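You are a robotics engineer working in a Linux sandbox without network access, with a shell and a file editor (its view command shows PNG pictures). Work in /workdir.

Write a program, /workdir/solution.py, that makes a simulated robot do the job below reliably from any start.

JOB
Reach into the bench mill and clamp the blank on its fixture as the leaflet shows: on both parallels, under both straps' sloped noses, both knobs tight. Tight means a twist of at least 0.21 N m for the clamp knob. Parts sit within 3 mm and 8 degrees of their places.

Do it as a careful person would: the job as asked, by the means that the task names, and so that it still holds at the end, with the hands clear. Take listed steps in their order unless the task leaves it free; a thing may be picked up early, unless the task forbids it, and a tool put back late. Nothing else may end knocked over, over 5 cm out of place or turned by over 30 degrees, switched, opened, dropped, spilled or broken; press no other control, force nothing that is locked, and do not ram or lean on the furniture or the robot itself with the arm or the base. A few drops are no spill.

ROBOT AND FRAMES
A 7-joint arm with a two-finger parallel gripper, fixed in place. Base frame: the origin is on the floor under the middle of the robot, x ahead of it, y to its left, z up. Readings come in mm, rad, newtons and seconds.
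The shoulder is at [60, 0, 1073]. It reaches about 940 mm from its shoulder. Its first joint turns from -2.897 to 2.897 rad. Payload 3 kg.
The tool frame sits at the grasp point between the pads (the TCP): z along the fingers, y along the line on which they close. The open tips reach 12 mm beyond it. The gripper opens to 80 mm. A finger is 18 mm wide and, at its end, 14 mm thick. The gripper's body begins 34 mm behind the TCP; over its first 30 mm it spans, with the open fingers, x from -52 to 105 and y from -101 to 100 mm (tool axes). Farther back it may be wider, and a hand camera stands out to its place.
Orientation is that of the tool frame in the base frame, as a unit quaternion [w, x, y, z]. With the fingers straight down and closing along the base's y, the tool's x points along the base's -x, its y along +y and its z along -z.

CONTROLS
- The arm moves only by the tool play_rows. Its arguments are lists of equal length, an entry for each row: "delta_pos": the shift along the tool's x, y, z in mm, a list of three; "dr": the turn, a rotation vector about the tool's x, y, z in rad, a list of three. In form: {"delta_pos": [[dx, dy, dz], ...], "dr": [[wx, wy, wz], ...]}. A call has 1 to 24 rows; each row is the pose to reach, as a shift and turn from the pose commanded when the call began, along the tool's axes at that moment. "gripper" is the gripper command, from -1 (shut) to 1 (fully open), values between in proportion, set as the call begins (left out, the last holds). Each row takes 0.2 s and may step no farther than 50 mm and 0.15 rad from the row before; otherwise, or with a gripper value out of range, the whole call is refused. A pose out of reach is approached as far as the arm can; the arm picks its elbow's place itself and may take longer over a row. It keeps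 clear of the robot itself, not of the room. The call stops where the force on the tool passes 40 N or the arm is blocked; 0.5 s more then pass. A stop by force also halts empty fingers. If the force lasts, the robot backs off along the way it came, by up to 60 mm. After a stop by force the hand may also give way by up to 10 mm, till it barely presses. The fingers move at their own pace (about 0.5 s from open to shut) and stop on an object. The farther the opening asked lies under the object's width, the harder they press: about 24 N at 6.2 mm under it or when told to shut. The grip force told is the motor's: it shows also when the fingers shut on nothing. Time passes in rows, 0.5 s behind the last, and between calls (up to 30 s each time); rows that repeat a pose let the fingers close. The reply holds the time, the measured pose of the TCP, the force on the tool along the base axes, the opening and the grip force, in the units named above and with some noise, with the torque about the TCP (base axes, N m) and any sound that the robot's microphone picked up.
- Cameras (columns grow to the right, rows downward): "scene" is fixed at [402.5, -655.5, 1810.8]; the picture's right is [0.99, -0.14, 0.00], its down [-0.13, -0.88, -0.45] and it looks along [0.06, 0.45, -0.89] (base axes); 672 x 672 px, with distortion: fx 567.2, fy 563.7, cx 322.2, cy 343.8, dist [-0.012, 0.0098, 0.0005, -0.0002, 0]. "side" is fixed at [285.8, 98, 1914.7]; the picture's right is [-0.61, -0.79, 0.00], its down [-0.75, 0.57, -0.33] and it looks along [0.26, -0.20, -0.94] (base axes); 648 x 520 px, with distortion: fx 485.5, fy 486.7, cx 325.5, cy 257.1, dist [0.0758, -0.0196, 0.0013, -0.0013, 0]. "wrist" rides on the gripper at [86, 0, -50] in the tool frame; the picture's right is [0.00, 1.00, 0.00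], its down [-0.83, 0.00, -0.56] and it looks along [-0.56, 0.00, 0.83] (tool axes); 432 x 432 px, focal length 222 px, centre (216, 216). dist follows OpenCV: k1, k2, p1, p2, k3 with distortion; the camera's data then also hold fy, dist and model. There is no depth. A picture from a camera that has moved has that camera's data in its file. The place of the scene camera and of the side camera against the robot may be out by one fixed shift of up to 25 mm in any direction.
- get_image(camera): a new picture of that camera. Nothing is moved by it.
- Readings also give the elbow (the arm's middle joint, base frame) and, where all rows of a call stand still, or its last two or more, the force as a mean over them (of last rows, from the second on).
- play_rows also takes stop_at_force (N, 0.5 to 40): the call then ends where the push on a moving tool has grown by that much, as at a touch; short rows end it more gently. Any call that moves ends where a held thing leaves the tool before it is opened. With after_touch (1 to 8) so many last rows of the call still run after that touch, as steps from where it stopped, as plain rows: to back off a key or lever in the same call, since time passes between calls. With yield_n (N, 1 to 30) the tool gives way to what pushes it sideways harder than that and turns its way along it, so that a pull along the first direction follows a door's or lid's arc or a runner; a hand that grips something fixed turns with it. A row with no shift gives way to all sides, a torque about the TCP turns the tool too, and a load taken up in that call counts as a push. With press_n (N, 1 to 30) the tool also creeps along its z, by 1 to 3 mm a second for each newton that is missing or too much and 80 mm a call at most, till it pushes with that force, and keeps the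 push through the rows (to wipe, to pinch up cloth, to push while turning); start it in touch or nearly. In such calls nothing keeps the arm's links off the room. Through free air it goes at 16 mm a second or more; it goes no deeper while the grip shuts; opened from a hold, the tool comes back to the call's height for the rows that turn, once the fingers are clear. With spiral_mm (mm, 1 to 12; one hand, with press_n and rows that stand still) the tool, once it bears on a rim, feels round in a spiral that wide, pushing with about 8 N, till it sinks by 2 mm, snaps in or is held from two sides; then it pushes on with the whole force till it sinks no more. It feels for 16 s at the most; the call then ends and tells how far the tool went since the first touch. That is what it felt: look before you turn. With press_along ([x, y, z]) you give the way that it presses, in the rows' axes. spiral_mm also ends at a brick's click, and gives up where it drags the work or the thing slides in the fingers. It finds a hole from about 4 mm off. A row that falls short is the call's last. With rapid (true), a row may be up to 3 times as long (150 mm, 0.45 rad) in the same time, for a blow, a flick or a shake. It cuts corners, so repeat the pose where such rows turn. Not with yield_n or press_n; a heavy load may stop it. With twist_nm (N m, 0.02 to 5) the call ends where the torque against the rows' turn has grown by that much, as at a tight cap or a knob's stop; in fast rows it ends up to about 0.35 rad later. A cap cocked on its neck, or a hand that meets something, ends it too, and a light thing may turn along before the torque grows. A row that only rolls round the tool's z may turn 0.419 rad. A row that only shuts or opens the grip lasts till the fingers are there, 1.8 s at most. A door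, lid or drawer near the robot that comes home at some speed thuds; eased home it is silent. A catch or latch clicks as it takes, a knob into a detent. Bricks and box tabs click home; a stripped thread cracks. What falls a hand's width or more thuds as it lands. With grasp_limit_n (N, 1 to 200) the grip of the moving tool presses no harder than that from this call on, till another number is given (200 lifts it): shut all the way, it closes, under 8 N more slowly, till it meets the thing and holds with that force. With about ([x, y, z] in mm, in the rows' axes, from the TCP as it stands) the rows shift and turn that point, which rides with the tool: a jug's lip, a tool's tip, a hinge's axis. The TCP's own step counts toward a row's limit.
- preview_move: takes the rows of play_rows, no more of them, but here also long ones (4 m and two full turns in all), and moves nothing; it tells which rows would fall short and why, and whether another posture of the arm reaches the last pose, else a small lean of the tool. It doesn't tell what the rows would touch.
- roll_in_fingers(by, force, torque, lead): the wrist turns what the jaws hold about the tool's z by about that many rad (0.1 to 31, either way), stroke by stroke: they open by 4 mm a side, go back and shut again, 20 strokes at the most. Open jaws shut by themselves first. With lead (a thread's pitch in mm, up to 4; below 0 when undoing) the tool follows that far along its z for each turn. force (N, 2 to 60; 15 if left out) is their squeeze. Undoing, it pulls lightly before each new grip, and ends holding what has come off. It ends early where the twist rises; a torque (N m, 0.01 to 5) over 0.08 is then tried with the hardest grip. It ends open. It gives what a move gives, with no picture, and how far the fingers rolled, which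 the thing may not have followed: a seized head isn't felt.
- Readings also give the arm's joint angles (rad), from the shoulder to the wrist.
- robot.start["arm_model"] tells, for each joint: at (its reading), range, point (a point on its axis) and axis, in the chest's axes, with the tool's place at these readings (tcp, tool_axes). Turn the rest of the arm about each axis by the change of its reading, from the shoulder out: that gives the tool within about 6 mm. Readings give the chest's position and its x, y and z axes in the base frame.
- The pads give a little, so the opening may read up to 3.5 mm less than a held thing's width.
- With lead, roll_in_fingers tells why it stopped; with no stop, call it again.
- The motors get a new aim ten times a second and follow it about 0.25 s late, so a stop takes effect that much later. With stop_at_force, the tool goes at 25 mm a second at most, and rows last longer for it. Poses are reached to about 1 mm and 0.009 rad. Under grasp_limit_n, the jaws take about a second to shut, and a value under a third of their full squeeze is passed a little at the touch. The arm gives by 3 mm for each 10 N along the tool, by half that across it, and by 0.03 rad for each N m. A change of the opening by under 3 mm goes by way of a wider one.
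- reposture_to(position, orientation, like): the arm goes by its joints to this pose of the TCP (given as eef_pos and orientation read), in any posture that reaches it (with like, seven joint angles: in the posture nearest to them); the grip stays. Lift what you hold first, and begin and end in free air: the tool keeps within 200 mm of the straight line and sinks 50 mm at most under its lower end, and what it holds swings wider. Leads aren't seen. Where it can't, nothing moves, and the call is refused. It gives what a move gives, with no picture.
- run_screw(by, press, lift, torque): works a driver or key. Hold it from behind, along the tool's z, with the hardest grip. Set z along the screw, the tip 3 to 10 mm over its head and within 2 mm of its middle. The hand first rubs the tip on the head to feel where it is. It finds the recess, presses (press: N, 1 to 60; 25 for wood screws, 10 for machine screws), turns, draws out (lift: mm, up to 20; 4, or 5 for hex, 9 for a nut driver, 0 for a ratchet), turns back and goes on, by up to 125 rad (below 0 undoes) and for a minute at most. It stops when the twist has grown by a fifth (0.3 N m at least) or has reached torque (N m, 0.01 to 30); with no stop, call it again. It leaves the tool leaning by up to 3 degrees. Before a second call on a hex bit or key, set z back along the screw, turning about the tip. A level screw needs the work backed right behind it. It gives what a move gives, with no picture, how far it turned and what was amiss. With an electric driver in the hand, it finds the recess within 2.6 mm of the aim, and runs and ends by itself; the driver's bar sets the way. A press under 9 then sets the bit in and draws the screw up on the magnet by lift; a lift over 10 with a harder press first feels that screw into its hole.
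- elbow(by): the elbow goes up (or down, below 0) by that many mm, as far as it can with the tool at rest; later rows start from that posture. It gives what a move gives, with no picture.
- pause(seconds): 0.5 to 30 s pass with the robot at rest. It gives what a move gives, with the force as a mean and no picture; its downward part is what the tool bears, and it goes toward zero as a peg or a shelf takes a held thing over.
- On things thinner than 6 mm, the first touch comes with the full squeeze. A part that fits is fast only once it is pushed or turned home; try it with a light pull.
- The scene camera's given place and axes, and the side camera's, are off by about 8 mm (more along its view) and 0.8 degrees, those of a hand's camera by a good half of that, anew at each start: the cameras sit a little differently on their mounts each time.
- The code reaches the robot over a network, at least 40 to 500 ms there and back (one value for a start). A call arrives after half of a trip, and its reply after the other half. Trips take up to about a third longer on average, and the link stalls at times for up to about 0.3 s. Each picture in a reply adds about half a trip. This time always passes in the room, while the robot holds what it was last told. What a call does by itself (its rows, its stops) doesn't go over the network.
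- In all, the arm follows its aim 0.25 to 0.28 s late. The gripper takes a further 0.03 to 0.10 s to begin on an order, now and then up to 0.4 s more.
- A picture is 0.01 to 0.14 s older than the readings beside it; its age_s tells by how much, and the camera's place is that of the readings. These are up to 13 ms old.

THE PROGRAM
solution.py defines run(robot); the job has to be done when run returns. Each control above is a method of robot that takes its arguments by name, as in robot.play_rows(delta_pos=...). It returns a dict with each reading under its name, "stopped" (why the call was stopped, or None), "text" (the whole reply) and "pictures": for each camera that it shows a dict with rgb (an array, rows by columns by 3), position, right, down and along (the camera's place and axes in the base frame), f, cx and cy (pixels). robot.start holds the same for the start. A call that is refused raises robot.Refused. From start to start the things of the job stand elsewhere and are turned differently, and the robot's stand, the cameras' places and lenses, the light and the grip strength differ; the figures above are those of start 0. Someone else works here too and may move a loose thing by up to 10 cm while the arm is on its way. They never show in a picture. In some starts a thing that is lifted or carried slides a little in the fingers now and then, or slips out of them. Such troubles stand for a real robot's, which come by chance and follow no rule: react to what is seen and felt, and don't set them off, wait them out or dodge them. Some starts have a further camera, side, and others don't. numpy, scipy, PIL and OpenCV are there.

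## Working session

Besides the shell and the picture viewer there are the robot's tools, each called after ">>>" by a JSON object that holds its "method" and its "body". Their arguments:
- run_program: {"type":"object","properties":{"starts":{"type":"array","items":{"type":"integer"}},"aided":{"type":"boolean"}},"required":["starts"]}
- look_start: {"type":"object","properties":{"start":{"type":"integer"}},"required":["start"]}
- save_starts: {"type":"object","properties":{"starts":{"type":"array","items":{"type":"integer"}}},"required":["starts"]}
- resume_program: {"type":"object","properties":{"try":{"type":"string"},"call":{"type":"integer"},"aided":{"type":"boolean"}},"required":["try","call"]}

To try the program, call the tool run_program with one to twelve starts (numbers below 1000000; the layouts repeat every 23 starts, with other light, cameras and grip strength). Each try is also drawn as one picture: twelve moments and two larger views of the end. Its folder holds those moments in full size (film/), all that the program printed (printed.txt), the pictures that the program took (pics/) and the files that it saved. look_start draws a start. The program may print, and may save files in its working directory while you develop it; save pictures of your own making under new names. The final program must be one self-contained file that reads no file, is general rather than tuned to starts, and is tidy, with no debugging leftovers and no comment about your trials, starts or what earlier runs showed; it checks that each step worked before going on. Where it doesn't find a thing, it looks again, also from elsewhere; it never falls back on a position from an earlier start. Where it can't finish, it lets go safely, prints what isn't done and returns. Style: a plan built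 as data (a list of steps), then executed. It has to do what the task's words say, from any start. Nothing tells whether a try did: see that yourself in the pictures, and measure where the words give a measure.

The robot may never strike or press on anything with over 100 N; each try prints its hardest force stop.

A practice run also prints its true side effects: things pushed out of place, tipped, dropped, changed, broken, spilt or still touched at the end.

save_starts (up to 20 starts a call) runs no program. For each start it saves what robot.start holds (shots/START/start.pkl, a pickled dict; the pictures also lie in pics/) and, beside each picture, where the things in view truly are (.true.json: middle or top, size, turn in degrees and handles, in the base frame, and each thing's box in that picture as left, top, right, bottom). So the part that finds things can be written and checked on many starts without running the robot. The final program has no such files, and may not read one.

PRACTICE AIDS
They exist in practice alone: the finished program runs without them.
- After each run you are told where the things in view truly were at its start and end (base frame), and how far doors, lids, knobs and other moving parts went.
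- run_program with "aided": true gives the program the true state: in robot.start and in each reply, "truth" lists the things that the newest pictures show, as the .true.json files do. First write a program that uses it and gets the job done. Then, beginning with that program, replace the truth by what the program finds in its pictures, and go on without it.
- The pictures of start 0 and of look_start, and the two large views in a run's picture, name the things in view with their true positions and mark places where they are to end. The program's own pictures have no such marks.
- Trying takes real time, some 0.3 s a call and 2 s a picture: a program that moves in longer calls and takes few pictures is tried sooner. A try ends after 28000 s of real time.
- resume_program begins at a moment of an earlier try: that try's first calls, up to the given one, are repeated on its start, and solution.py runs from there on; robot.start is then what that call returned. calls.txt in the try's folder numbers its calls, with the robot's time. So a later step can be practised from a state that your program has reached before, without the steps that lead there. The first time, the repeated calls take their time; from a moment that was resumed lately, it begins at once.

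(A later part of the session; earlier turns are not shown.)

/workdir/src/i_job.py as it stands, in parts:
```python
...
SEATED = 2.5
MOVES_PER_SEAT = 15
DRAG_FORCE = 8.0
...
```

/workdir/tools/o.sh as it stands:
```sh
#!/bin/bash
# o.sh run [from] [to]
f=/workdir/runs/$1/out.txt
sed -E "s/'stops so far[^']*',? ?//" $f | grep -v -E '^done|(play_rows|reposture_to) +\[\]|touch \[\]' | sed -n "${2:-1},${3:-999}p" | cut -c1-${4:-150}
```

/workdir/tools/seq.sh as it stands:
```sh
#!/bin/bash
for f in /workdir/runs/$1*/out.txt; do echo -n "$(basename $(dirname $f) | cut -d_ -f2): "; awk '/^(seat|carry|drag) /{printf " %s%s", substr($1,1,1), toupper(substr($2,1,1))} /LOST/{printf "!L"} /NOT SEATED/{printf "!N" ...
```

```bash
cd /workdir && bash tools/seq.sh 034; grep -h "twist" runs/034*/out.txt | grep bears | awk '{printf "%s ", $7}'; echo; bash tools/o.sh 034_start169 1 60 130
```

```text
start146:  dP sP dP dP cP sP sB sS cS sS sK+ cK sK+
start169:  dP sP!L cP cP cP sP!L sP!L cP sP dP dP dP(r)!N? dP dP dP dP dP dP dP dP cP cP sP sB sS cS sS sK+ dK cK cK sK+
start192:  dP sP dP dP dP dP dP cP sP sB sS cS sS sK+ cK dK cK sK+
start215:  dP sP dP dP dP(r)!N? dP dP dP dP dP dP dP dP dP dP cP cP sP sB sS cS sS sK+ cK sK+
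start238:  dP sP!L cP? cP sP dP dP dP cP sP sB!L sB sS cS sS sK+ cK sK+
start261:  dP sP dP dP dP dP dP dP cP sP!L sP sB sS cS sS sK+ dK cK sK+
0.44 0.40 0.41 0.51 0.41 0.38 0.42 0.43 0.39 0.47 0.42 0.42 
fixture at [579.9 -85.1 841.2], turned -45.0 degrees, from 7 views
drag parallel [-163.   95.  -88.] [-163.  275.  -88.] 68 w 0.0 t 64.1
   refined [0.  1.4 0. ] [ 0.   0.  -0.8] 0.68
seat parallel [-166.  242.  -88.] [17.  0.  5.] 16 w 12.0 t 103.1
   refined [ 2.3 -0.2  0. ] [ 0.   0.  -1.4] 0.69
   gripped True 11.6 33.8
   LOST parallel at [-161.  260.   -7.]
a parallel slipped out of the fingers
carry parallel [-152.  259.  -94.] [-120.  320.  -94.] 126 w 24.0 t 130.7
   refined [3.7 0.  0.4] [ 0.   0.7 -0. ] 0.54
carry parallel [-153.  262.  -94.] [-120.  320.  -94.] 128 w 24.0 t 148.3
   refined [-1.  -0.   0.2] [ 0.  -0.4 -0. ] 0.63
   gripped True 23.7 34.2
   lowered [0.1 1.3 0. ] [-0.   0.2 -0. ] [0.0, 0.0, -1.1]
carry parallel [-119.  320.  -94.] [-120.  360.  -87.] 36 w 76.0 t 177.5
   refined [-0.1 -0.  -2.3] [-0.   0.4 -0. ] 0.82
   gripped True 75.6 33.7
   lowered [-0.2  0.3  1.2] [0.2 0.  0. ] [-0.5, 0.1, -0.3]
seat parallel [-122.  361.  -88.] [17.  0.  5.] 5 w 12.0 t 221.5
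   refined [ 1.  -0.8  0. ] [ 0.  -0.  -0.6] 0.74
   gripped True 11.6 34.3
   #106 play_rows stopped in row 7: the held thing left the tool 
   LOST parallel at [-122.  360.   -9.]
a parallel slipped out of the fingers
seat parallel [-121.  361.  -88.] [17.  0.  5.] 5 w 12.0 t 245.6
   refined [-0.2  0.3  0. ] [ 0.  -0.   0.7] 0.63
   gripped True 11.8 34.3
   #116 play_rows stopped in row 7: the held thing left the tool 
   LOST parallel at [-122.  361.   -7.]
a parallel slipped out of the fingers
carry parallel [-101.  354.  -94.] [-120.  360.  -87.] 35 w 76.0 t 265.1
   refined [ 0.7 -0.   0.2] [-0.  -0.6 -0. ] 0.7
   gripped True 75.9 33.7
   lowered [ 0.7  0.1 -1.2] [-0.2 -0.2  0.1] [-0.3, 0.0, 1.3]
seat parallel [-121.  363.  -88.] [17.  0.  5.] 9 w 12.0 t 307.6
   refined [-0.3 -0.7  0. ] [0.  0.  0.4] 0.77
   gripped True 11.6 34.1
   lowered [-0.2 -0.3 -0.1] [ 0.2 -0.2 -0.1] [-1.2, -0.2, 0.5]
   seen [ 0.7  0.6 -1.1] [ 2.3 -0.3 -0.6] 0.7
drag parallel [141. 227. -88.] [122. 235. -88.] 153 w 0.0 t 363.3
   refined [-0.8 -0.2 -0. ] [ 0.  -0.  -0.2] 0.65
drag parallel [142. 227. -88.] [ 94. 264. -88.] 141 w 0.0 t 402.0
   refined [-0.5  0.7 -0. ] [ 0. -0.  0.] 0.71
drag parallel [135. 230. -94.] [ 79. 250. -94.] 141 w 0.0 t 434.7
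   rough [135.4 228.9 -90.8] [   7.5  -74.2 -152.6]
   seen [ 0.7  0.5 -5.7] [-38.   -6.1   2. ] 0.87
   NOT SEATED [135.7 224.  -93.9] [  -7.   -21.2 -168.2]
   not there
drag parallel [136. 224. -94.] [ 87. 259. -94.] 142 w 0.0 t 468.8
   refined [-0. -0.  0.] [-0.  0. -0.] 0.87
drag parallel [ 85. 266. -94.] [ 66. 272. -94.] 149 w 0.0 t 505.0
   refined [-0.4  0.  -0.8] [-0. -0. -0.] 0.7
drag parallel [ 67. 272. -94.] [ 48. 278. -94.] 138 w 0.0 t 537.9
   refined [-0.3 -0.  -0.5] [ 0. -0.  0.] 0.7
drag parallel [ 48. 279. -94.] [ 29. 285. -94.] 125 w 0.0 t 560.5
   refined [0.  0.  0.7] [-0.  -0.1 -0. ] 0.62
drag parallel [ 30. 284. -94.] [ 21. 302. -94.] 119 w 0.0 t 583.5
   refined [0.4 0.  1.2] [-0.   0.3  0. ] 0.64
drag parallel [ 22. 302. -94.] [ 22. 322. -94.] 116 w 0.0 t 606.1
   refined [-0.1 -0.  -1.3] [ 0.   0.1 -0. ] 0.74
```

```bash
cd /workdir && sed -i 's/^MOVES_PER_SEAT = 15/MOVES_PER_SEAT = 25/' src/i_job.py && python3 tools/build.py tools/logwrap.py && cat src/b_camera.py src/c_mill.py
```

```text
# ------------------------------------------------------------------------------------------- pictures

CAMERA_IN_TOOL = pose((86.2, 0, -50.2), -0.5974 * Y) @ pose(turn=QUARTER * Z)
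MOUNT_SPREAD = np.array([5, 5, 5, 0.01, 0.01, 0.01])
FINGER_ROW = 275
FINGER_OUTLINE = np.vstack([lattice((-10, 10), (0.3, 15), (-10, 13)), lattice((-12, 12), (6, 30), [-40])])
PALM = box((-24, 24), (-110, 110), (-60, -32))


def white_balance(data):
    """The gains that make the open fingers, in the hand camera's lower corners, grey."""
    corners = np.asarray(data["rgb"], np.float32)[-45:, np.r_[-50:50], :3]
    colour = np.median(corners, axis=(0, 1)) + 1
    return colour.mean() / colour


class Picture:
    """A picture with its camera. The hand camera's pose is the tool's, corrected by `mount`."""

    def __init__(self, data, tool_position=None, mount=None, opening=0.0, gains=1.0):
        self.rgb = np.asarray(data["rgb"], np.float32)[..., :3] * gains
        self.grey = cv2.GaussianBlur(self.rgb.mean(2), (0, 0), 0.6)
        colour = cv2.GaussianBlur(self.rgb, (0, 0), 0.8) + 4
        red, green, blue = np.moveaxis(colour / colour.mean(2, keepdims=True), 2, 0)
        self.greenness = green - (red + blue) / 2
        self.likeness = {"red": np.clip((red - 1.7 * green + 0.7 * blue - 0.15) / 0.25, 0, 1),
                         "blue": np.clip((blue - green - 0.1) / 0.17, 0, 1)}
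        unpainted = (1 - sum(self.likeness.values())).clip(0)
        self.likeness["steel"] = np.clip((0.16 - self.greenness) / 0.11, 0, 1) * unpainted
        self.focal = np.array([data["f"], data.get("fy", data["f"])], float)
        self.centre = np.array([data["cx"], data["cy"]], float)
        self.size = np.array(self.grey.shape[::-1])
        self.mount, self.opening, self.tensors = mount, opening, {}
        axes = Rotation.from_matrix(np.array([data["right"], data["down"], data["along"]], float).T)
        self.given = pose(data["position"], axes.as_rotvec())
        if mount is not None:
            self.tool = self.given @ inverse(CAMERA_IN_TOOL)
            self.tool[:3, 3] = tool_position
            self.given = self.tool @ CAMERA_IN_TOOL

    def camera(self, mount=None):
        mount = self.mount if mount is None else mount
        return self.given if mount is None else self.given @ pose(mount[:3], mount[3:])

    def eye(self):
        return self.camera()[:3, 3]

    def project(self, points, mount=None):
        camera = self.camera(mount)
        seen = (points - camera[:3, 3]) @ camera[:3, :3]
        return self.focal * seen[..., :2] / np.maximum(seen[..., 2:], 1.0) + self.centre

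    def on_level(self, pixels, height):
        """Where the rays through these pixels meet a level plane."""
        camera = self.camera()
        flat = (np.asarray(pixels, float) - self.centre) / self.focal
        rays = np.concatenate([flat, np.ones_like(flat[..., :1])], -1) @ camera[:3, :3].T
        return camera[:3, 3] + rays * (height - camera[2, 3]) / np.minimum(rays[..., 2:], -1e-3)

    def holds(self, pixels, border=3):
        return ((pixels > border) & (pixels < self.size - 1 - border)).all(-1)

    def edge_tensor(self, blur):
        """For each pixel the products xx, xy and yy of the colours' relative slopes."""
        if blur not in self.tensors:
            y, x = np.gradient(np.log(cv2.GaussianBlur(self.rgb, (0, 0), blur) + 25), axis=(0, 1))
            self.tensors[blur] = blur * np.stack([(x * x).mean(2), (x * y).mean(2), (y * y).mean(2)], 2)
        return self.tensors[blur]

    def behind_fingers(self, points):
        if self.mount is None:
            return np.zeros(len(points), bool)
        local = inverse(self.tool)
        hand = both_sides(FINGER_OUTLINE + self.opening / 2 * Y) + [PALM]
        return hidden(apply(local, self.eye()), apply(local, points), hand)


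def sample(image, pixels):
    return map_coordinates(image, [pixels[..., 1], pixels[..., 0]], order=1, mode="nearest")


def line_edge(start, end, bright, count):
    """Edge samples, one row each: the point, the edge's direction and the way to its brighter side."""
    start, end = np.asarray(start, float), np.asarray(end, float)
    share = (np.arange(count)[:, None] + 1) / (count + 1)
    return np.hstack([start + share * (end - start), np.tile([*unit(end - start), *bright], (count, 1))])


def circle_edge(centre, radius, bright_outside, count):
    angle = np.arange(count) * 2 * np.pi / count
    out = np.c_[np.cos(angle), np.sin(angle), 0 * angle]
    return np.hstack([centre + radius * out, np.cross(Z, out), out if bright_outside else -out])


def edge_pixels(picture, frame, edges):
    """The samples in the picture: their pixels, and the directions across and along them."""
    at, ahead, aside = (picture.project(apply(frame, edges[:, :3] + 0.1 * step))
                        for step in (0, edges[:, 3:6], edges[:, 6:9]))
    along = unit(ahead - at)
    across = np.c_[-along[:, 1], along[:, 0]]
    return at, across * np.where(((aside - at) * across).sum(1, keepdims=True) < 0, -1, 1), along


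def profiles(image, at, across, along, reach):
    """The image's slope across each sample, in half pixels from -reach to reach."""
    offsets = np.arange(-reach - 0.5, reach + 0.6, 0.5)
    line = at[:, None] + offsets[:, None] * across[:, None]
    value = np.mean([sample(image, line + side * along[:, None]) for side in (-0.7, 0, 0.7)], 0)
    return value[:, 2:] - value[:, :-2]


def steepest(slopes, floor):
    """The offset of each profile's peak in pixels, and whether it is a clear one."""
    rows, middle = np.arange(len(slopes)), slopes.shape[1] // 2
    peak = np.clip(slopes.argmax(1), 1, slopes.shape[1] - 2)
    before, top, after = (slopes[rows, peak + step] for step in (-1, 0, 1))
    fine = np.clip((before - after) / (2 * np.minimum(before - 2 * top + after, -1e-6)), -1, 1)
    return (peak - middle + fine) / 2, (top >= before) & (top >= after) & (top > floor)


def robust_fit(misses, guess, prior, spread, scale, rounds=4):
    """Gauss-Newton with Cauchy weights. `misses` gives pixel errors; `spread` weighs the prior."""
    values = np.array(guess, float)
    for _ in range(rounds):
        miss = misses(values)
        slope = np.array([misses(values + step) - miss for step in np.diag(spread) * 1e-3]).T * 1e3
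        weight = 1 / (1 + (miss / scale) ** 2)
        normal = slope.T @ (slope * weight[:, None]) + np.eye(len(values))
        values -= spread * np.linalg.solve(normal, slope.T @ (weight * miss) + (values - prior) / spread)
    return values


# --------------------------------------------------------------------------------- finding the fixture

HOUSING = solid(extruded([(-150, -90), (-150, -20), (-134, -20), (190, 372), (400, 372), (400, -90)], (-210, 210)))
AROUND_MILL = np.vstack([lattice(range(-190, 200, 55), [-330, -245, 245, 330], [BENCH]),
                         lattice([-195, -165], range(-200, 201, 50), [BENCH])])
NOT_BENCH = np.vstack([lattice(range(-130, 390, 100), [-200, 200], [-90]),
                       lattice([-135], range(-200, 201, 50), [-90, -45]),
                       lattice([-250], range(-400, 401, 100), [BENCH]),
                       [[x, y, 1.2 * x + 128] for x in (-80, 0, 80, 160) for y in (-200, 200)]])
DARK_IN_MILL = np.vstack([lattice([-140], range(-200, 201, 50), [-40]),
                          lattice([-110, 110, 170], [-160, -45, 45, 160], [-55])])


def spread_out(places, points):
    """The points of the mill's frame in the base frame, for each place (x, y, z, yaw) of the mill."""
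    cos, sin = np.cos(places[:, 3:]), np.sin(places[:, 3:])
    x, y, z = points.T
    return np.stack([cos * x - sin * y, sin * x + cos * y, z + 0 * cos], -1) + places[:, None, :3]


def mill_scorer(picture):
    """A function that rates places of the mill: green bench around it, none on it, and dark within."""
    green, bright = picture.greenness > 0.11, picture.grey
    level = np.median(bright[green]) if green.any() else 120
    green &= bright > 0.35 * level
    green, dark = (cv2.GaussianBlur(mask.astype(np.float32), (0, 0), 4)
                   for mask in (green, (bright < 0.72 * level) & ~green))

    def look(places, points, image):
        pixels = picture.project(spread_out(places, points))
        inside = picture.holds(pixels, 0)
        pixels = np.where(inside[..., None], pixels + 0.5, 0).astype(int)
        return image[pixels[..., 1], pixels[..., 0]], inside

    def score(places):
        offset = picture.eye() - places[:, :3]
        cos, sin = np.cos(places[:, 3]), np.sin(places[:, 3])
        eyes = np.c_[cos * offset[:, 0] + sin * offset[:, 1], cos * offset[:, 1] - sin * offset[:, 0], offset[:, 2]]
        value, inside = look(places, AROUND_MILL, green)
        total = ((1.3 * value - 0.3) * (inside & ~behind(eyes, AROUND_MILL, HOUSING))).sum(1)
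        value, inside = look(places, NOT_BENCH, green)
        total -= 2 * (value * inside).sum(1)
        value, inside = look(places, DARK_IN_MILL, dark)
        return total + ((1.3 * value - 0.3) * inside).sum(1)

    return score


def rough_mill_place(pictures):
    """The mill's place (x, y, z, yaw) to a few cm, or None where no place stands out."""
    scorers = [mill_scorer(picture) for picture in pictures]

    def score(places):
        return np.concatenate([sum(scorer(some) for scorer in scorers)
                               for some in np.array_split(places, len(places) // 2000 + 1)])

    places = lattice(range(-600, 1000, 30), range(-990, 1000, 30), [BENCH_HEIGHT - BENCH],
                     np.radians(range(-70, 71, 5)))
    places = places[abs(np.hypot(places[:, 0], places[:, 1]) - 690) < 310]
    places[:, 3] += np.arctan2(places[:, 1], places[:, 0])
    scores = score(places)
    best = places[scores.argmax()]
    rival = scores[np.hypot(*(places - best)[:, :2].T) > 120].max()
    near = best + lattice(range(-40, 41, 5), range(-40, 41, 5), [0], np.radians(range(-6, 7)))
    scores = score(near)
    if scores.max() < max(20, 1.25 * rival):
        return None
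    return np.average(near, axis=0, weights=np.exp(scores - scores.max()))


def fixture_edges(eye, fine):
    """The edges of the table and plate, and if `fine` of the pockets, pins and studs, seen from eye."""
    edges = []
    for out, side in ((X, Y), (-X, Y), (Y, X), (-Y, X)):
        count = 40 if side is Y else 20
        middle, half = out * (80, 150, 0) - 16 * Z, side * (80, 150, 0)
        edges.append(line_edge(middle - half, middle + half, -out, count))
        middle, half = out * (55, 115, 0), side * (55, 115, 0)
        beyond = (eye - middle) @ out
        if not 0 < beyond < 0.2 * eye[2]:
            edges.append(line_edge(middle - half, middle + half, -out if beyond > 0 else out, count))
        for pocket in (POCKET_X * X, -POCKET_X * X) if fine else ():
            middle, half = pocket + out * (6.7, 38.8, 0), side * (6.7, 38.8, 0)
            if (middle - eye) @ out > 0.15 * eye[2]:
                edges.append(line_edge(middle - half, middle + half, out, 20 if side is Y else 5))
    if fine:
        pins = np.vstack([lattice([-28.7, 28.7], [-28, 28], [28]), lattice([0], [-44.7, 44.7], [28])])
        edges += [circle_edge(pin, 2.0, False, 10) for pin in pins]
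        edges += [circle_edge(np.array([0, y, STUD_TOP]), 3.0, False, 16) for y in (-STUD_Y, STUD_Y)]
    return np.vstack(edges)


def mill_pose(place):
    return pose(place[:3], place[3] * Z)


def search_fixture(picture, place, span, yaw_span):
    """The place near a given one at which the outlines of the table and plate meet the most contrast."""
    edges = fixture_edges(apply(inverse(mill_pose(place)), picture.eye()), False)[::2]
    across = edge_pixels(picture, mill_pose(place), edges)[1]
    grain = np.linalg.norm(picture.eye() - place[:3]) / picture.focal[0]
    soft = cv2.GaussianBlur(np.log(picture.grey + 20), (0, 0), 1.3)
    slope_y, slope_x = np.gradient(soft)
    steps = np.arange(-span, span + 1, 2 * grain)
    turns = np.arange(-yaw_span, yaw_span + 0.001, 0.015)
    best = []
    for rise, turn in itertools.product((-8, -4, 0, 4, 8), turns):
        places = place + lattice(steps, steps, [rise], [turn])
        pixels = picture.project(spread_out(places, edges[:, :3]))
        usable = picture.holds(pixels) & (pixels[..., 1] < FINGER_ROW)
        column, row = np.moveaxis(np.where(usable[..., None], pixels + 0.5, 0).astype(int), -1, 0)
        slope = slope_x[row, column] * across[:, 0] + slope_y[row, column] * across[:, 1]
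        scores = (np.clip(slope, -0.02, 0.08) * usable).sum(1)
        best.append((scores.max(), places[scores.argmax()]))
    return max(best, key=lambda entry: entry[0])[1]


def match_fixture(picture, place, reach, fine):
    """Model points, the pixels where the picture shows them, their normals, and the share found."""
    frame = mill_pose(place)
    edges = fixture_edges(apply(inverse(frame), picture.eye()), fine)
    at, across, along = edge_pixels(picture, frame, edges)
    offset, clear = steepest(profiles(picture.grey, at, across, along, reach), 2.0)
    usable = picture.holds(at) & (at[:, 1] < FINGER_ROW)
    keep = clear & usable
    share = (keep & (abs(offset) < 0.8)).sum() / max(usable.sum(), 60)
    return edges[keep, :3], (at + offset[:, None] * across)[keep], across[keep], share


def fit_fixture(pictures, places, mount):
    """Fit the mill's place and the hand camera's mount (changed in place) to all pictures at once.

    `places` are first guesses, one for each picture. Gives the place and each picture's share of
    edges that lie where the fit puts them.
    """
    place = places[-1]
    for stage, (reach, fine) in enumerate(((4, False), (3, False), (2, True), (1.5, True))):
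        found = [match_fixture(picture, guess if stage == 0 else place, reach, fine)
                 for picture, guess in zip(pictures, places)]

        def misses(values):
            frame = mill_pose(values[6:])
            return np.concatenate([((picture.project(apply(frame, points), values[:6]) - pixels) * across).sum(1)
                                   for picture, (points, pixels, across, _) in zip(pictures, found)])

        values = np.r_[mount, place]
        for scale in (6, 1.5) if stage == 0 else (0.4,):
            values = robust_fit(misses, values, np.r_[np.zeros(6), place], np.r_[MOUNT_SPREAD, 20, 20, 20, 0.1], scale)
        mount[:], place = values[:6], values[6:]
    return place, [match_fixture(picture, place, 2, True)[3] for picture in pictures]


LEAFLET_WIDTH, LEAFLET_SLOPE = 440.0, np.array([138, 0, 266])
LEAFLET_BODY = extruded([(-8, 0), (132, 272), (270, 0)], (-10, LEAFLET_WIDTH + 10))


def find_leaflet(picture, mill, otherwise):
    """The leaflet's stand as a solid in the mill's frame, if the picture shows it."""
    rim = [(0, y, 0) for y in range(10, 400, 25)] + [share * LEAFLET_SLOPE for share in (0.05, 0.1, 0.15, 0.2, 0.25)]
    inward = np.array([0.03 * LEAFLET_SLOPE] * 16 + [8 * Y] * 5)
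    places = lattice(range(120, 300, 6), range(220, 400, 6), [BENCH], np.radians(range(0, 46, 2)))
    green = cv2.GaussianBlur((picture.greenness > 0.11).astype(np.float32), (0, 0), 1.5)
    inside, outside = (sample(green, picture.project(apply(mill, spread_out(places, rim + side * inward))))
                       for side in (1, -1))
    scores = (outside - inside).mean(1)
    return solid(apply(mill_pose(places[scores.argmax()]), LEAFLET_BODY)) if scores.max() > 0.5 else otherwise
```

```bash
cd /workdir && cat src/d_parts.py src/e_fallen.py
```

```text
# ------------------------------------------------------------------------------------------ the parts

def hull_edges(points):
    """A convex body's edge samples, once for each face, with its normal and its neighbour's appended."""
    hull, found = ConvexHull(points), []
    for triangle, own, neighbours in zip(hull.simplices, hull.equations[:, :3], hull.neighbors):
        for corner, other in enumerate(hull.equations[neighbours, :3]):
            if own @ other < 0.9999:
                start, end = points[np.delete(triangle, corner)]
                length = np.linalg.norm(end - start)
                count = int(7 + length / 10) if own @ other < 0.9 and length > 5 else max(int(length / 3), 1)
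                edge = line_edge(start, end, unit(own @ other * own - other), count)
                found.append(np.hstack([edge, np.tile([*own, *other], (count, 1))]))
    return np.vstack(found)


class Kind:
    """A kind of part: x along it, z up as it is used, the origin in its middle.

    `pieces` are convex bodies, the main one first. `rests` are the turns in which it can lie, the
    one in which it is used first. `twins` are the turns about z that change nothing. Let go with a
    lean of up to `settles`, it falls into the nearest rest.
    """

    def __init__(self, name, colour, pieces, rests, twins, settles, hole=0.0, bevel=0.0):
        self.name, self.colour, self.pieces, self.settles, self.bevel = name, colour, pieces, settles, bevel
        self.corners, self.solids = np.vstack(pieces), [solid(piece) for piece in pieces]
        self.half = abs(self.corners).max(0)
        self.twins = [pose(turn=angle * Z) for angle in np.arange(twins) * 2 * np.pi / twins]
        self.rests = [shifted(rest, -lowest(rest, self.corners) * Z) for rest in (pose(turn=turn) for turn in rests)]
        self.edges = hull_edges(pieces[0])
        self.outer = len(self.edges)
        for up in (Z, -Z) if hole else ():
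            rim = np.hstack([circle_edge(up * self.half, hole, True, 16), np.tile([*up, 0, 0, 0], (16, 1))])
            self.edges = np.vstack([self.edges, rim])
        self.points = np.unique(np.vstack([self.corners, self.edges[:self.outer, :3]]).round(1), axis=0)

    def facing(self, eyes, outline=False):
        """For each eye (in the part's frame) which edge samples it sees, and where their bevels put them."""
        points, normals, neighbours = self.edges[:, :3], self.edges[:, 9:12], self.edges[:, 12:]
        own, other = (eyes @ some.T - (points * some).sum(1) for some in (normals, neighbours))
        crease = ((normals * neighbours).sum(1) < 0.9) & (own > other) & (not outline)
        inset = np.where(other > 0, 0.5, own + other > 0)[..., None]
        return (own > 0) & ((other <= 0) | crease), points - self.bevel * (inset * normals + (1 - inset) * neighbours)

    def seen_edges(self, frame, eye, outline):
        """The edge samples that face the eye; if `outline`, only those around the telling colour."""
        seen, points = self.facing(apply(inverse(frame), eye), outline)
        if outline:
            on_top = self.edges[:, 9:12] @ frame[2, :3] > 0.7
            seen = on_top if self.colour == "steel" else seen & self.edges[:, 12:].any(1)
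        return np.hstack([points, self.edges[:, 3:]])[seen]


PARALLEL = Kind("parallel", "steel", [lattice((-38, 38), (-6, 6), (-12, 12))], [0 * X, QUARTER * X], 2, 0.2, bevel=1.2)
BLANK = Kind("blank", "steel", [lattice((-40, 40), (-24, 24), (-11, 11))], [0 * X, QUARTER * X], 2, 1.05, bevel=0.6)
STRAP = Kind("strap", "blue", [extruded([(-30.5, -7), (30.5, -7), (30.5, -1), (15.6, 7), (-30.5, 7)], (-12, 12))],
             [0 * X, QUARTER * X, -QUARTER * X, np.pi * X], 1, 0.5, hole=5.2, bevel=0.4)
KNOB = Kind("knob", "red", [turned([(15.7, -1.5), (15.9, 10.3), (15, 12.5)]), turned([(9.1, -12.5), (9.1, -1.5)], 12)],
            [0 * X, QUARTER * Y, 1.065 * Y, np.pi * Y], 24, 0.3)
KINDS = [PARALLEL, BLANK, STRAP, KNOB]
PARALLEL_ABOVE_POCKET = Kind("parallel", "steel", [lattice((-38, 38), (-6, 6), (-5.5, 12))], [], 2, 0, bevel=0.6)


@dataclass(eq=False)
class Part:
    """A part, its pose in the mill's frame, the share of its edges found, and from how far it was seen.

    A `pinned` part was measured from several sides; any other is taken to lie level on the bench.
    """
    kind: Kind
    frame: np.ndarray
    share: float = 0.0
    range: float = np.inf
    pinned: bool = False

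    @property
    def centre(self):
        return self.frame[:3, 3]

    @property
    def top(self):
        return apply(self.frame, self.kind.corners)[:, 2].max()

    @property
    def upright(self):
        return self.frame[2, 2] > 0.95

    @property
    def in_mill(self):
        return self.centre[0] > -150 and abs(self.centre[1]) < 205

    def near(self, other):
        return self.kind.colour == other.kind.colour and np.linalg.norm(self.centre - other.centre) < 22

    def twin_nearest(self, frame):
        return min((self.frame @ twin for twin in self.kind.twins), key=lambda twin: apart(twin, frame)[1])

    def solid(self):
        return solid(apply(self.frame, self.kind.corners))


def contrast(picture, at, across, along, reach):
    """The change of colour across each sample, whichever way it goes."""
    slopes = [profiles(picture.rgb[..., channel], at, across, along, reach) for channel in range(3)]
    return np.linalg.norm(slopes, axis=0)


def match_part(picture, kind, frame, reach, outline):
    """Model points, the pixels where the picture shows them, their normals, and the share found."""
    edges = kind.seen_edges(frame, picture.eye(), outline)
    at, across, along = edge_pixels(picture, frame, edges)
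    usable = picture.holds(at) & ~picture.behind_fingers(apply(frame, edges[:, :3]))
    if outline:
        offset, clear = steepest(profiles(picture.likeness[kind.colour], at, across, along, reach), 0.15)
    else:
        offset, clear = steepest(contrast(picture, at, across, along, reach), 7.0)
    keep = usable & clear
    share = (keep & (abs(offset) < 0.75)).sum() / max(usable.sum(), 0.5 * len(edges), 1)
    return edges[keep, :3], (at + offset[:, None] * across)[keep], across[keep], share


ON_A_LEVEL = np.array([8, 8, 0.01, 1e-4, 1e-4, 0.2])
ANY_WAY = np.array([2, 2, 2, 0.05, 0.05, 0.05])
COARSE_STAGES = [(5, True), (3, True)]
FINE_STAGES = [(2, False), (1.5, False)]


def fit_part(pictures, kind, frame, pivot, freedom, stages):
    """Fit a part's pose to its edges. `freedom` is how far it may shift along and turn about the pivot's axes.

    Gives the pose and the share of the edges that were found.
    """
    local, values = inverse(pivot) @ frame, np.zeros(6)

    def moved(trial):
        return pivot @ pose(trial[:3], trial[3:]) @ local

    def misses(trial):
        return np.concatenate([((picture.project(apply(moved(trial), points)) - pixels) * across).sum(1)
                               for picture, (points, pixels, across, _) in zip(pictures, found)])

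    for reach, outline in stages:
        found = [match_part(picture, kind, moved(values), reach, outline) for picture in pictures]
        values = robust_fit(misses, values, 0, freedom, 0.25 * reach, 3)
    return moved(values), np.mean([match_part(picture, kind, moved(values), 1.5, False)[3] for picture in pictures])


def edge_support(picture, kind, frames, blur=0.8, gate=1):
    """For each pose, how well (0 to 1) the part's edges lie on edges of the picture."""
    found, tensor = [], picture.edge_tensor(blur) * np.atleast_3d(gate)
    for some in np.array_split(frames, len(frames) // 500 + 1):
        seen, points = kind.facing(apply_each(inverse(some), picture.eye()[None])[:, 0])
        which, index = np.nonzero(seen)
        points = np.einsum("nij,nj->ni", some[which, :3, :3], points[seen]) + some[which, :3, 3]
        at = picture.project(points)
        ways = np.einsum("nij,nj->ni", some[which, :3, :3], kind.edges[index, 3:6])
        x, y = unit(picture.project(points + ways) - at).T
        column, row = (at + 0.5).clip(0, picture.size - 1).astype(int).T
        xx, xy, yy = tensor[row, column].T
        strength = np.sqrt(((xx - yy) * (y * y - x * x) - 4 * xy * x * y).clip(0))
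        votes = strength / (strength + 0.03) * picture.holds(at)
        found.append(np.bincount(which, votes, len(some)) / seen.sum(1).clip(1))
    return np.concatenate(found)


IN_FINGERS = np.array([0.1, 0.05, 0.3, 1e-3, 0.01, 1e-3])
SLIDES = lattice((-0.7, 0, 0.7), np.arange(-14, 2, 0.7), np.arange(-20, 21) * 0.02)
SHIFTS = lattice(np.arange(-30, 30, 0.7), np.arange(-9, 1, 1.5), np.arange(-6, 7) * 0.04)


def fit_held(picture, kind, held):
    """A held part's pose in the tool's frame.

    Between the pads it may have sunk and turned about them, or have been taken at another place.
    """
    pivot, across = picture.tool.copy(), picture.tool[:3, 1]
    pivot[:3, 0] = unit(np.cross(across, Z))
    pivot[:3, 2] = np.cross(pivot[:3, 0], across)
    best, best_share = held, 0.2
    for changes in (SLIDES, SHIFTS):
        shift, rise, turn = changes.T
        frames = pivot @ pose(np.c_[shift, 0 * shift, rise], np.outer(turn, Y)) @ inverse(pivot) @ picture.tool @ held
        scores = edge_support(picture, kind, frames)
        scores -= 0.01 * np.minimum(abs(shift), 5) + 0.006 * abs(rise) + 0.25 * abs(turn)
        frame, share = fit_part([picture], kind, frames[scores.argmax()], pivot, IN_FINGERS, FINE_STAGES)
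        if share > best_share + 0.1:
            best, best_share = inverse(picture.tool) @ frame, share
        if share > 0.5:
            break
    return best


def filled(pixels, shape):
    """The mask of the pixels' convex hull."""
    polygon = cv2.convexHull(np.round(16 * np.clip(pixels, -2000, 2000)).astype(np.int32))
    return cv2.fillConvexPoly(np.zeros(shape, np.uint8), polygon, 1, cv2.LINE_8, 4)


def stencil(picture, kind, frame, origin=(0, 0), shape=None):
    """1 where the picture should show the part's telling colour, -1 on the knob's hub in front of it."""
    main, *others = (apply(frame, piece) for piece in kind.pieces)
    shape = shape or picture.grey.shape
    mask = filled(picture.project(main[main[:, 2] > frame[2, 3]] if kind.colour == "steel" else main) - origin, shape)
    mask = mask.astype(np.float32)
    for piece in others:
        if (piece.mean(0) - main.mean(0)) @ (picture.eye() - main.mean(0)) > 0:
            mask *= 1 - 2.0 * filled(picture.project(piece) - origin, shape)
    return mask


def best_cover(picture, evidence, blob, kind, rest, level):
    """How much of the evidence near a blob a part lying on the level can cover, and at which pose."""
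    rows, columns = np.nonzero(blob)
    height, middle = level + rest[2, 3], np.array([columns.mean(), rows.mean()])
    centre = picture.on_level(middle, height)
    scale = picture.focal[0] / max((centre - picture.eye()) @ picture.camera()[:3, 2], 50)
    radius = int(1.3 * scale * np.linalg.norm(kind.half)) + 2
    size = 2 * radius + 1
    window = np.pad(evidence, radius)[rows.min():rows.max() + size, columns.min():columns.max() + size]
    span = np.pi if kind is not KNOB else 2 * np.pi if abs(rest[2, 2]) < 0.9 else 0.1
    covers = []
    for yaw in np.arange(0, span, np.pi / 30):
        frame = pose(centre - rest[2, 3] * Z, yaw * Z) @ rest
        mask = stencil(picture, kind, frame, middle - radius, (size, size))
        _, cover, _, place = cv2.minMaxLoc(cv2.matchTemplate(window, mask, cv2.TM_CCORR))
        found = picture.on_level(np.add(place, (columns.min(), rows.min())), height)
        covers.append((cover, shifted(frame, found - centre)))
    return max(covers, key=lambda entry: entry[0])


def explain_blob(picture, evidence, blob, kinds, level):
    """A score of up to 1, and the kind and pose that explain a blob best."""
    guesses = [(*best_cover(picture, evidence, blob, kind, rest, level), kind) for kind in kinds for rest in kind.rests]
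    most, results = max(guess[0] for guess in guesses), []
    for cover, rough, kind in guesses:
        for flip in ((0, np.pi) if kind is STRAP else (0,)) if cover >= 0.6 * most else ():
            start = pose(rough[:3, 3], flip * Z) @ shifted(rough, -rough[:3, 3])
            frame, share = fit_part([picture], kind, start, pose(start[:3, 3]), ON_A_LEVEL, COARSE_STAGES + FINE_STAGES)
            mask = stencil(picture, kind, frame)
            rim = cv2.dilate(abs(mask), np.ones((9, 9))) > cv2.dilate(abs(mask), np.ones((3, 3)))
            fill = (evidence * mask).sum() / max(abs(mask).sum(), 1) - evidence[rim].clip(0).sum() / max(rim.sum(), 1)
            results.append(((share + fill) / 2 - 0.05 * (frame[2, 2] < 0.95), kind, frame))
    return max(results, key=lambda result: result[0], default=(0, None, None))


def colour_evidence(picture, mill, colour, solids, region):
    """For each pixel from -1 to 1 whether it has the colour; 0 where that tells nothing."""
    pixels = lattice(*(range(0, size, 2) for size in picture.size[::-1]))[:, ::-1]
    spots = picture.on_level(pixels, mill[2, 3] + BENCH + (0 if colour == "steel" else 12))
    local, eye = apply(inverse(mill), spots), apply(inverse(mill), picture.eye())
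    known = (distance(local, [region]) < 45) & ~hidden(eye, local, solids) & ~picture.behind_fingers(spots)
    if colour == "steel":
        known &= distance(local, [BENCH_TOP]) < 1
    known = cv2.resize(known.reshape(picture.size[::-1] // 2).astype(np.uint8), picture.size)
    return (2 * picture.likeness[colour] - 1).astype(np.float32) * cv2.erode(known, np.ones((3, 3)))


def find_parts(picture, mill, solids, region):
    """The parts that the picture shows lying on the bench within a region, where no solid hides them."""
    found = []
    for colour in picture.likeness:
        evidence = colour_evidence(picture, mill, colour, solids, region)
        alike = [kind for kind in KINDS if kind.colour == colour]
        for _ in range(7):
            patches = cv2.morphologyEx((evidence > 0).astype(np.uint8), cv2.MORPH_OPEN, np.ones((3, 3)))
            _, labels, stats, _ = cv2.connectedComponentsWithStats(patches)
            areas = np.r_[0, stats[1:, cv2.CC_STAT_AREA]]
            if areas.max() < 40:
                break
            blob = labels == areas.argmax()
            score, kind, frame = explain_blob(picture, evidence, blob, alike, mill[2, 3] + BENCH)
            if score > 0.5:
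                found.append(Part(kind, inverse(mill) @ frame, match_part(picture, kind, frame, 1.5, False)[3]))
                blob = cv2.dilate(filled(picture.project(apply(frame, kind.corners)), blob.shape), np.ones((3, 3))) > 0
            evidence[blob] = 0
    return [part for part in found if distance(part.centre, [region]) <= 0]


# ------------------------------------------------------------------------- parts that lie any way at all

def changes(picture, before, level):
    """For each pixel from 0 to 1 whether it differs from an earlier picture taken from the same place."""
    pixels = lattice((60, 370), (60, 260)).astype(np.float32)
    warp = cv2.getPerspectiveTransform(before.project(picture.on_level(pixels, level)).astype(np.float32), pixels)
    now, then = (np.log(cv2.GaussianBlur(rgb, (0, 0), 0.8) + 20) for rgb in
                 (picture.rgb, cv2.warpPerspective(before.rgb, warp, picture.size, borderMode=cv2.BORDER_REPLICATE)))
    then += np.median((now - then)[::4, ::4], axis=(0, 1))
    beyond = np.maximum(now - cv2.dilate(then, np.ones((3, 3))), cv2.erode(then, np.ones((3, 3))) - now)
    return np.clip((beyond.max(2) - 0.03) / 0.1, 0, 1)


def agreement(clues, mill, spots, solids):
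    """How far the pictures agree (-1 to 1) that a thing fills each spot. A clue is a picture and its evidence."""
    total, count = np.zeros((2, len(spots)))
    for picture, evidence in clues:
        pixels = picture.project(apply(mill, spots))
        seen = np.flatnonzero(picture.holds(pixels))
        seen = seen[~hidden(apply(inverse(mill), picture.eye()), spots[seen], solids)]
        seen = seen[~picture.behind_fingers(apply(mill, spots[seen]))]
        value = sample(evidence, pixels[seen])
        total[seen] += value
        count[seen] += abs(value)
    return np.where(distance(spots, solids) > -1, total / (count + 1), -1)


def evolve(frames, score, spreads, count, random):
    """Improve poses by jolting the best of them at random, by one spread (mm) after the other."""
    for spread in spreads:
        best = frames[np.argsort(-score(frames))[:count // 12]]
        jolts = random.normal(size=(2, count, 3)) * random.uniform(0, spread, (2, count, 1))
        jolted = best[random.integers(len(best), size=count)] @ pose(jolts[0], jolts[1] / (10, 25, 25))
        frames = np.concatenate([best, jolted])
    return frames[np.argsort(-score(frames))]


def sharpen(pictures, kind, frames, widest, count, gates):
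    """The pose near these at which the part's edges fit the pictures best. Gates say which pixels count."""
    random = np.random.default_rng(0)
    for spread in range(widest, 0, -1):
        def score(poses):
            return sum(edge_support(picture, kind, poses, max(0.8, spread / 2), gate)
                       for picture, gate in zip(pictures, gates))

        frames = evolve(frames, score, [spread], count, random)
    return fit_part(pictures, kind, frames[0], frames[0], ANY_WAY, FINE_STAGES)[0]


LOOK_ALIKES = {PARALLEL: [(PARALLEL_ABOVE_POCKET, pose())], BLANK: [], KNOB: [(KNOB, pose(11 * Z, np.pi * X))],
               STRAP: [(STRAP, about(axis, np.pi)) for axis in (X, Y, Z)]}


def pin_down(pictures, mill, part):
    """The part as near pictures show it: in about its known pose, or turned over with much the same outline."""
    kind, results = part.kind, []
    start = mill @ part.frame @ about(X, np.pi * (kind.colour == "steel" and part.frame[2, 2] < 0))
    for (shape, flip), widest in itertools.product([(kind, pose()), *LOOK_ALIKES[kind]], (2, 5)):
        frame = sharpen(pictures, shape, (start @ flip)[None], widest, 300, [1] * len(pictures))
        support = np.mean([edge_support(picture, shape, frame[None]) for picture in pictures])
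        masks = [stencil(picture, kind, frame) for picture in pictures]
        fill = np.mean([((2 * picture.likeness[kind.colour] - 1) * mask).sum() / max(abs(mask).sum(), 1)
                        for picture, mask in zip(pictures, masks)])
        score = support + fill * (kind is KNOB) - 0.04 * turn_of(flip).any()
        results.append((score, Part(kind, inverse(mill) @ frame, support, pinned=True)))
    return max(results, key=lambda result: result[0])[1]


def find_fallen(clues, mill, kind, region, solids):
    """The part in any pose within a region (its two far corners), and the pictures that show it best."""
    axes = [np.arange(low, high, 7.0) for low, high in zip(*region)]
    spots = lattice(*axes)
    filling = agreement(clues, mill, spots, solids).clip(0) ** 2
    filling = gaussian_filter(filling.reshape([len(axis) for axis in axes]), 1.3, mode="constant").ravel()
    if filling.max() < 0.02:
        return None, []
    corner = spots[filling.argmax()] - 75
    spots = corner + 3 * lattice(*[range(51)] * 3)
    filling = agreement(clues, mill, spots, solids)
    inner = lattice(*(np.linspace(-half, half, int(half / 5) + 2) * (1 - 2 / half) for half in kind.half))
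    inner = inner[distance(inner, kind.solids[:1]) < 0]
    shell = kind.points[::2] + 6 * unit(kind.points[::2] / kind.half ** 2)

    def filling_at(frames, points):
        cells = ((apply_each(frames, points) - corner) / 3 + 0.5).astype(int).clip(0, 50)
        return filling.reshape(51, 51, 51)[tuple(cells.T)]

    def score(frames):
        return filling_at(frames, inner).mean(0) - 0.4 * filling_at(frames, shell).clip(0).mean(0)

    def worth(clue):
        points = apply(frames[0], inner)
        nearness = np.linalg.norm(apply(mill, points[0]) - clue[0].eye()) ** -0.5
        return agreement([clue], mill, points, solids).mean() * nearness

    random = np.random.default_rng(0)
    weights = filling.clip(0) ** 3
    frames = pose(random.choice(spots, 20000, p=weights / weights.sum()), Rotation.random(20000, random).as_rotvec())
    frames = evolve(frames, score, (6, 4), 9000, random)[:1500]
    pictures, evidences = zip(*sorted(clues, key=worth, reverse=True)[:5])
    gates = [cv2.dilate((evidence >= 0).astype(np.float32), np.ones((5, 5))) for evidence in evidences]
    return Part(kind, inverse(mill) @ sharpen(pictures, kind, mill @ frames, 5, 1200, gates)), pictures
```

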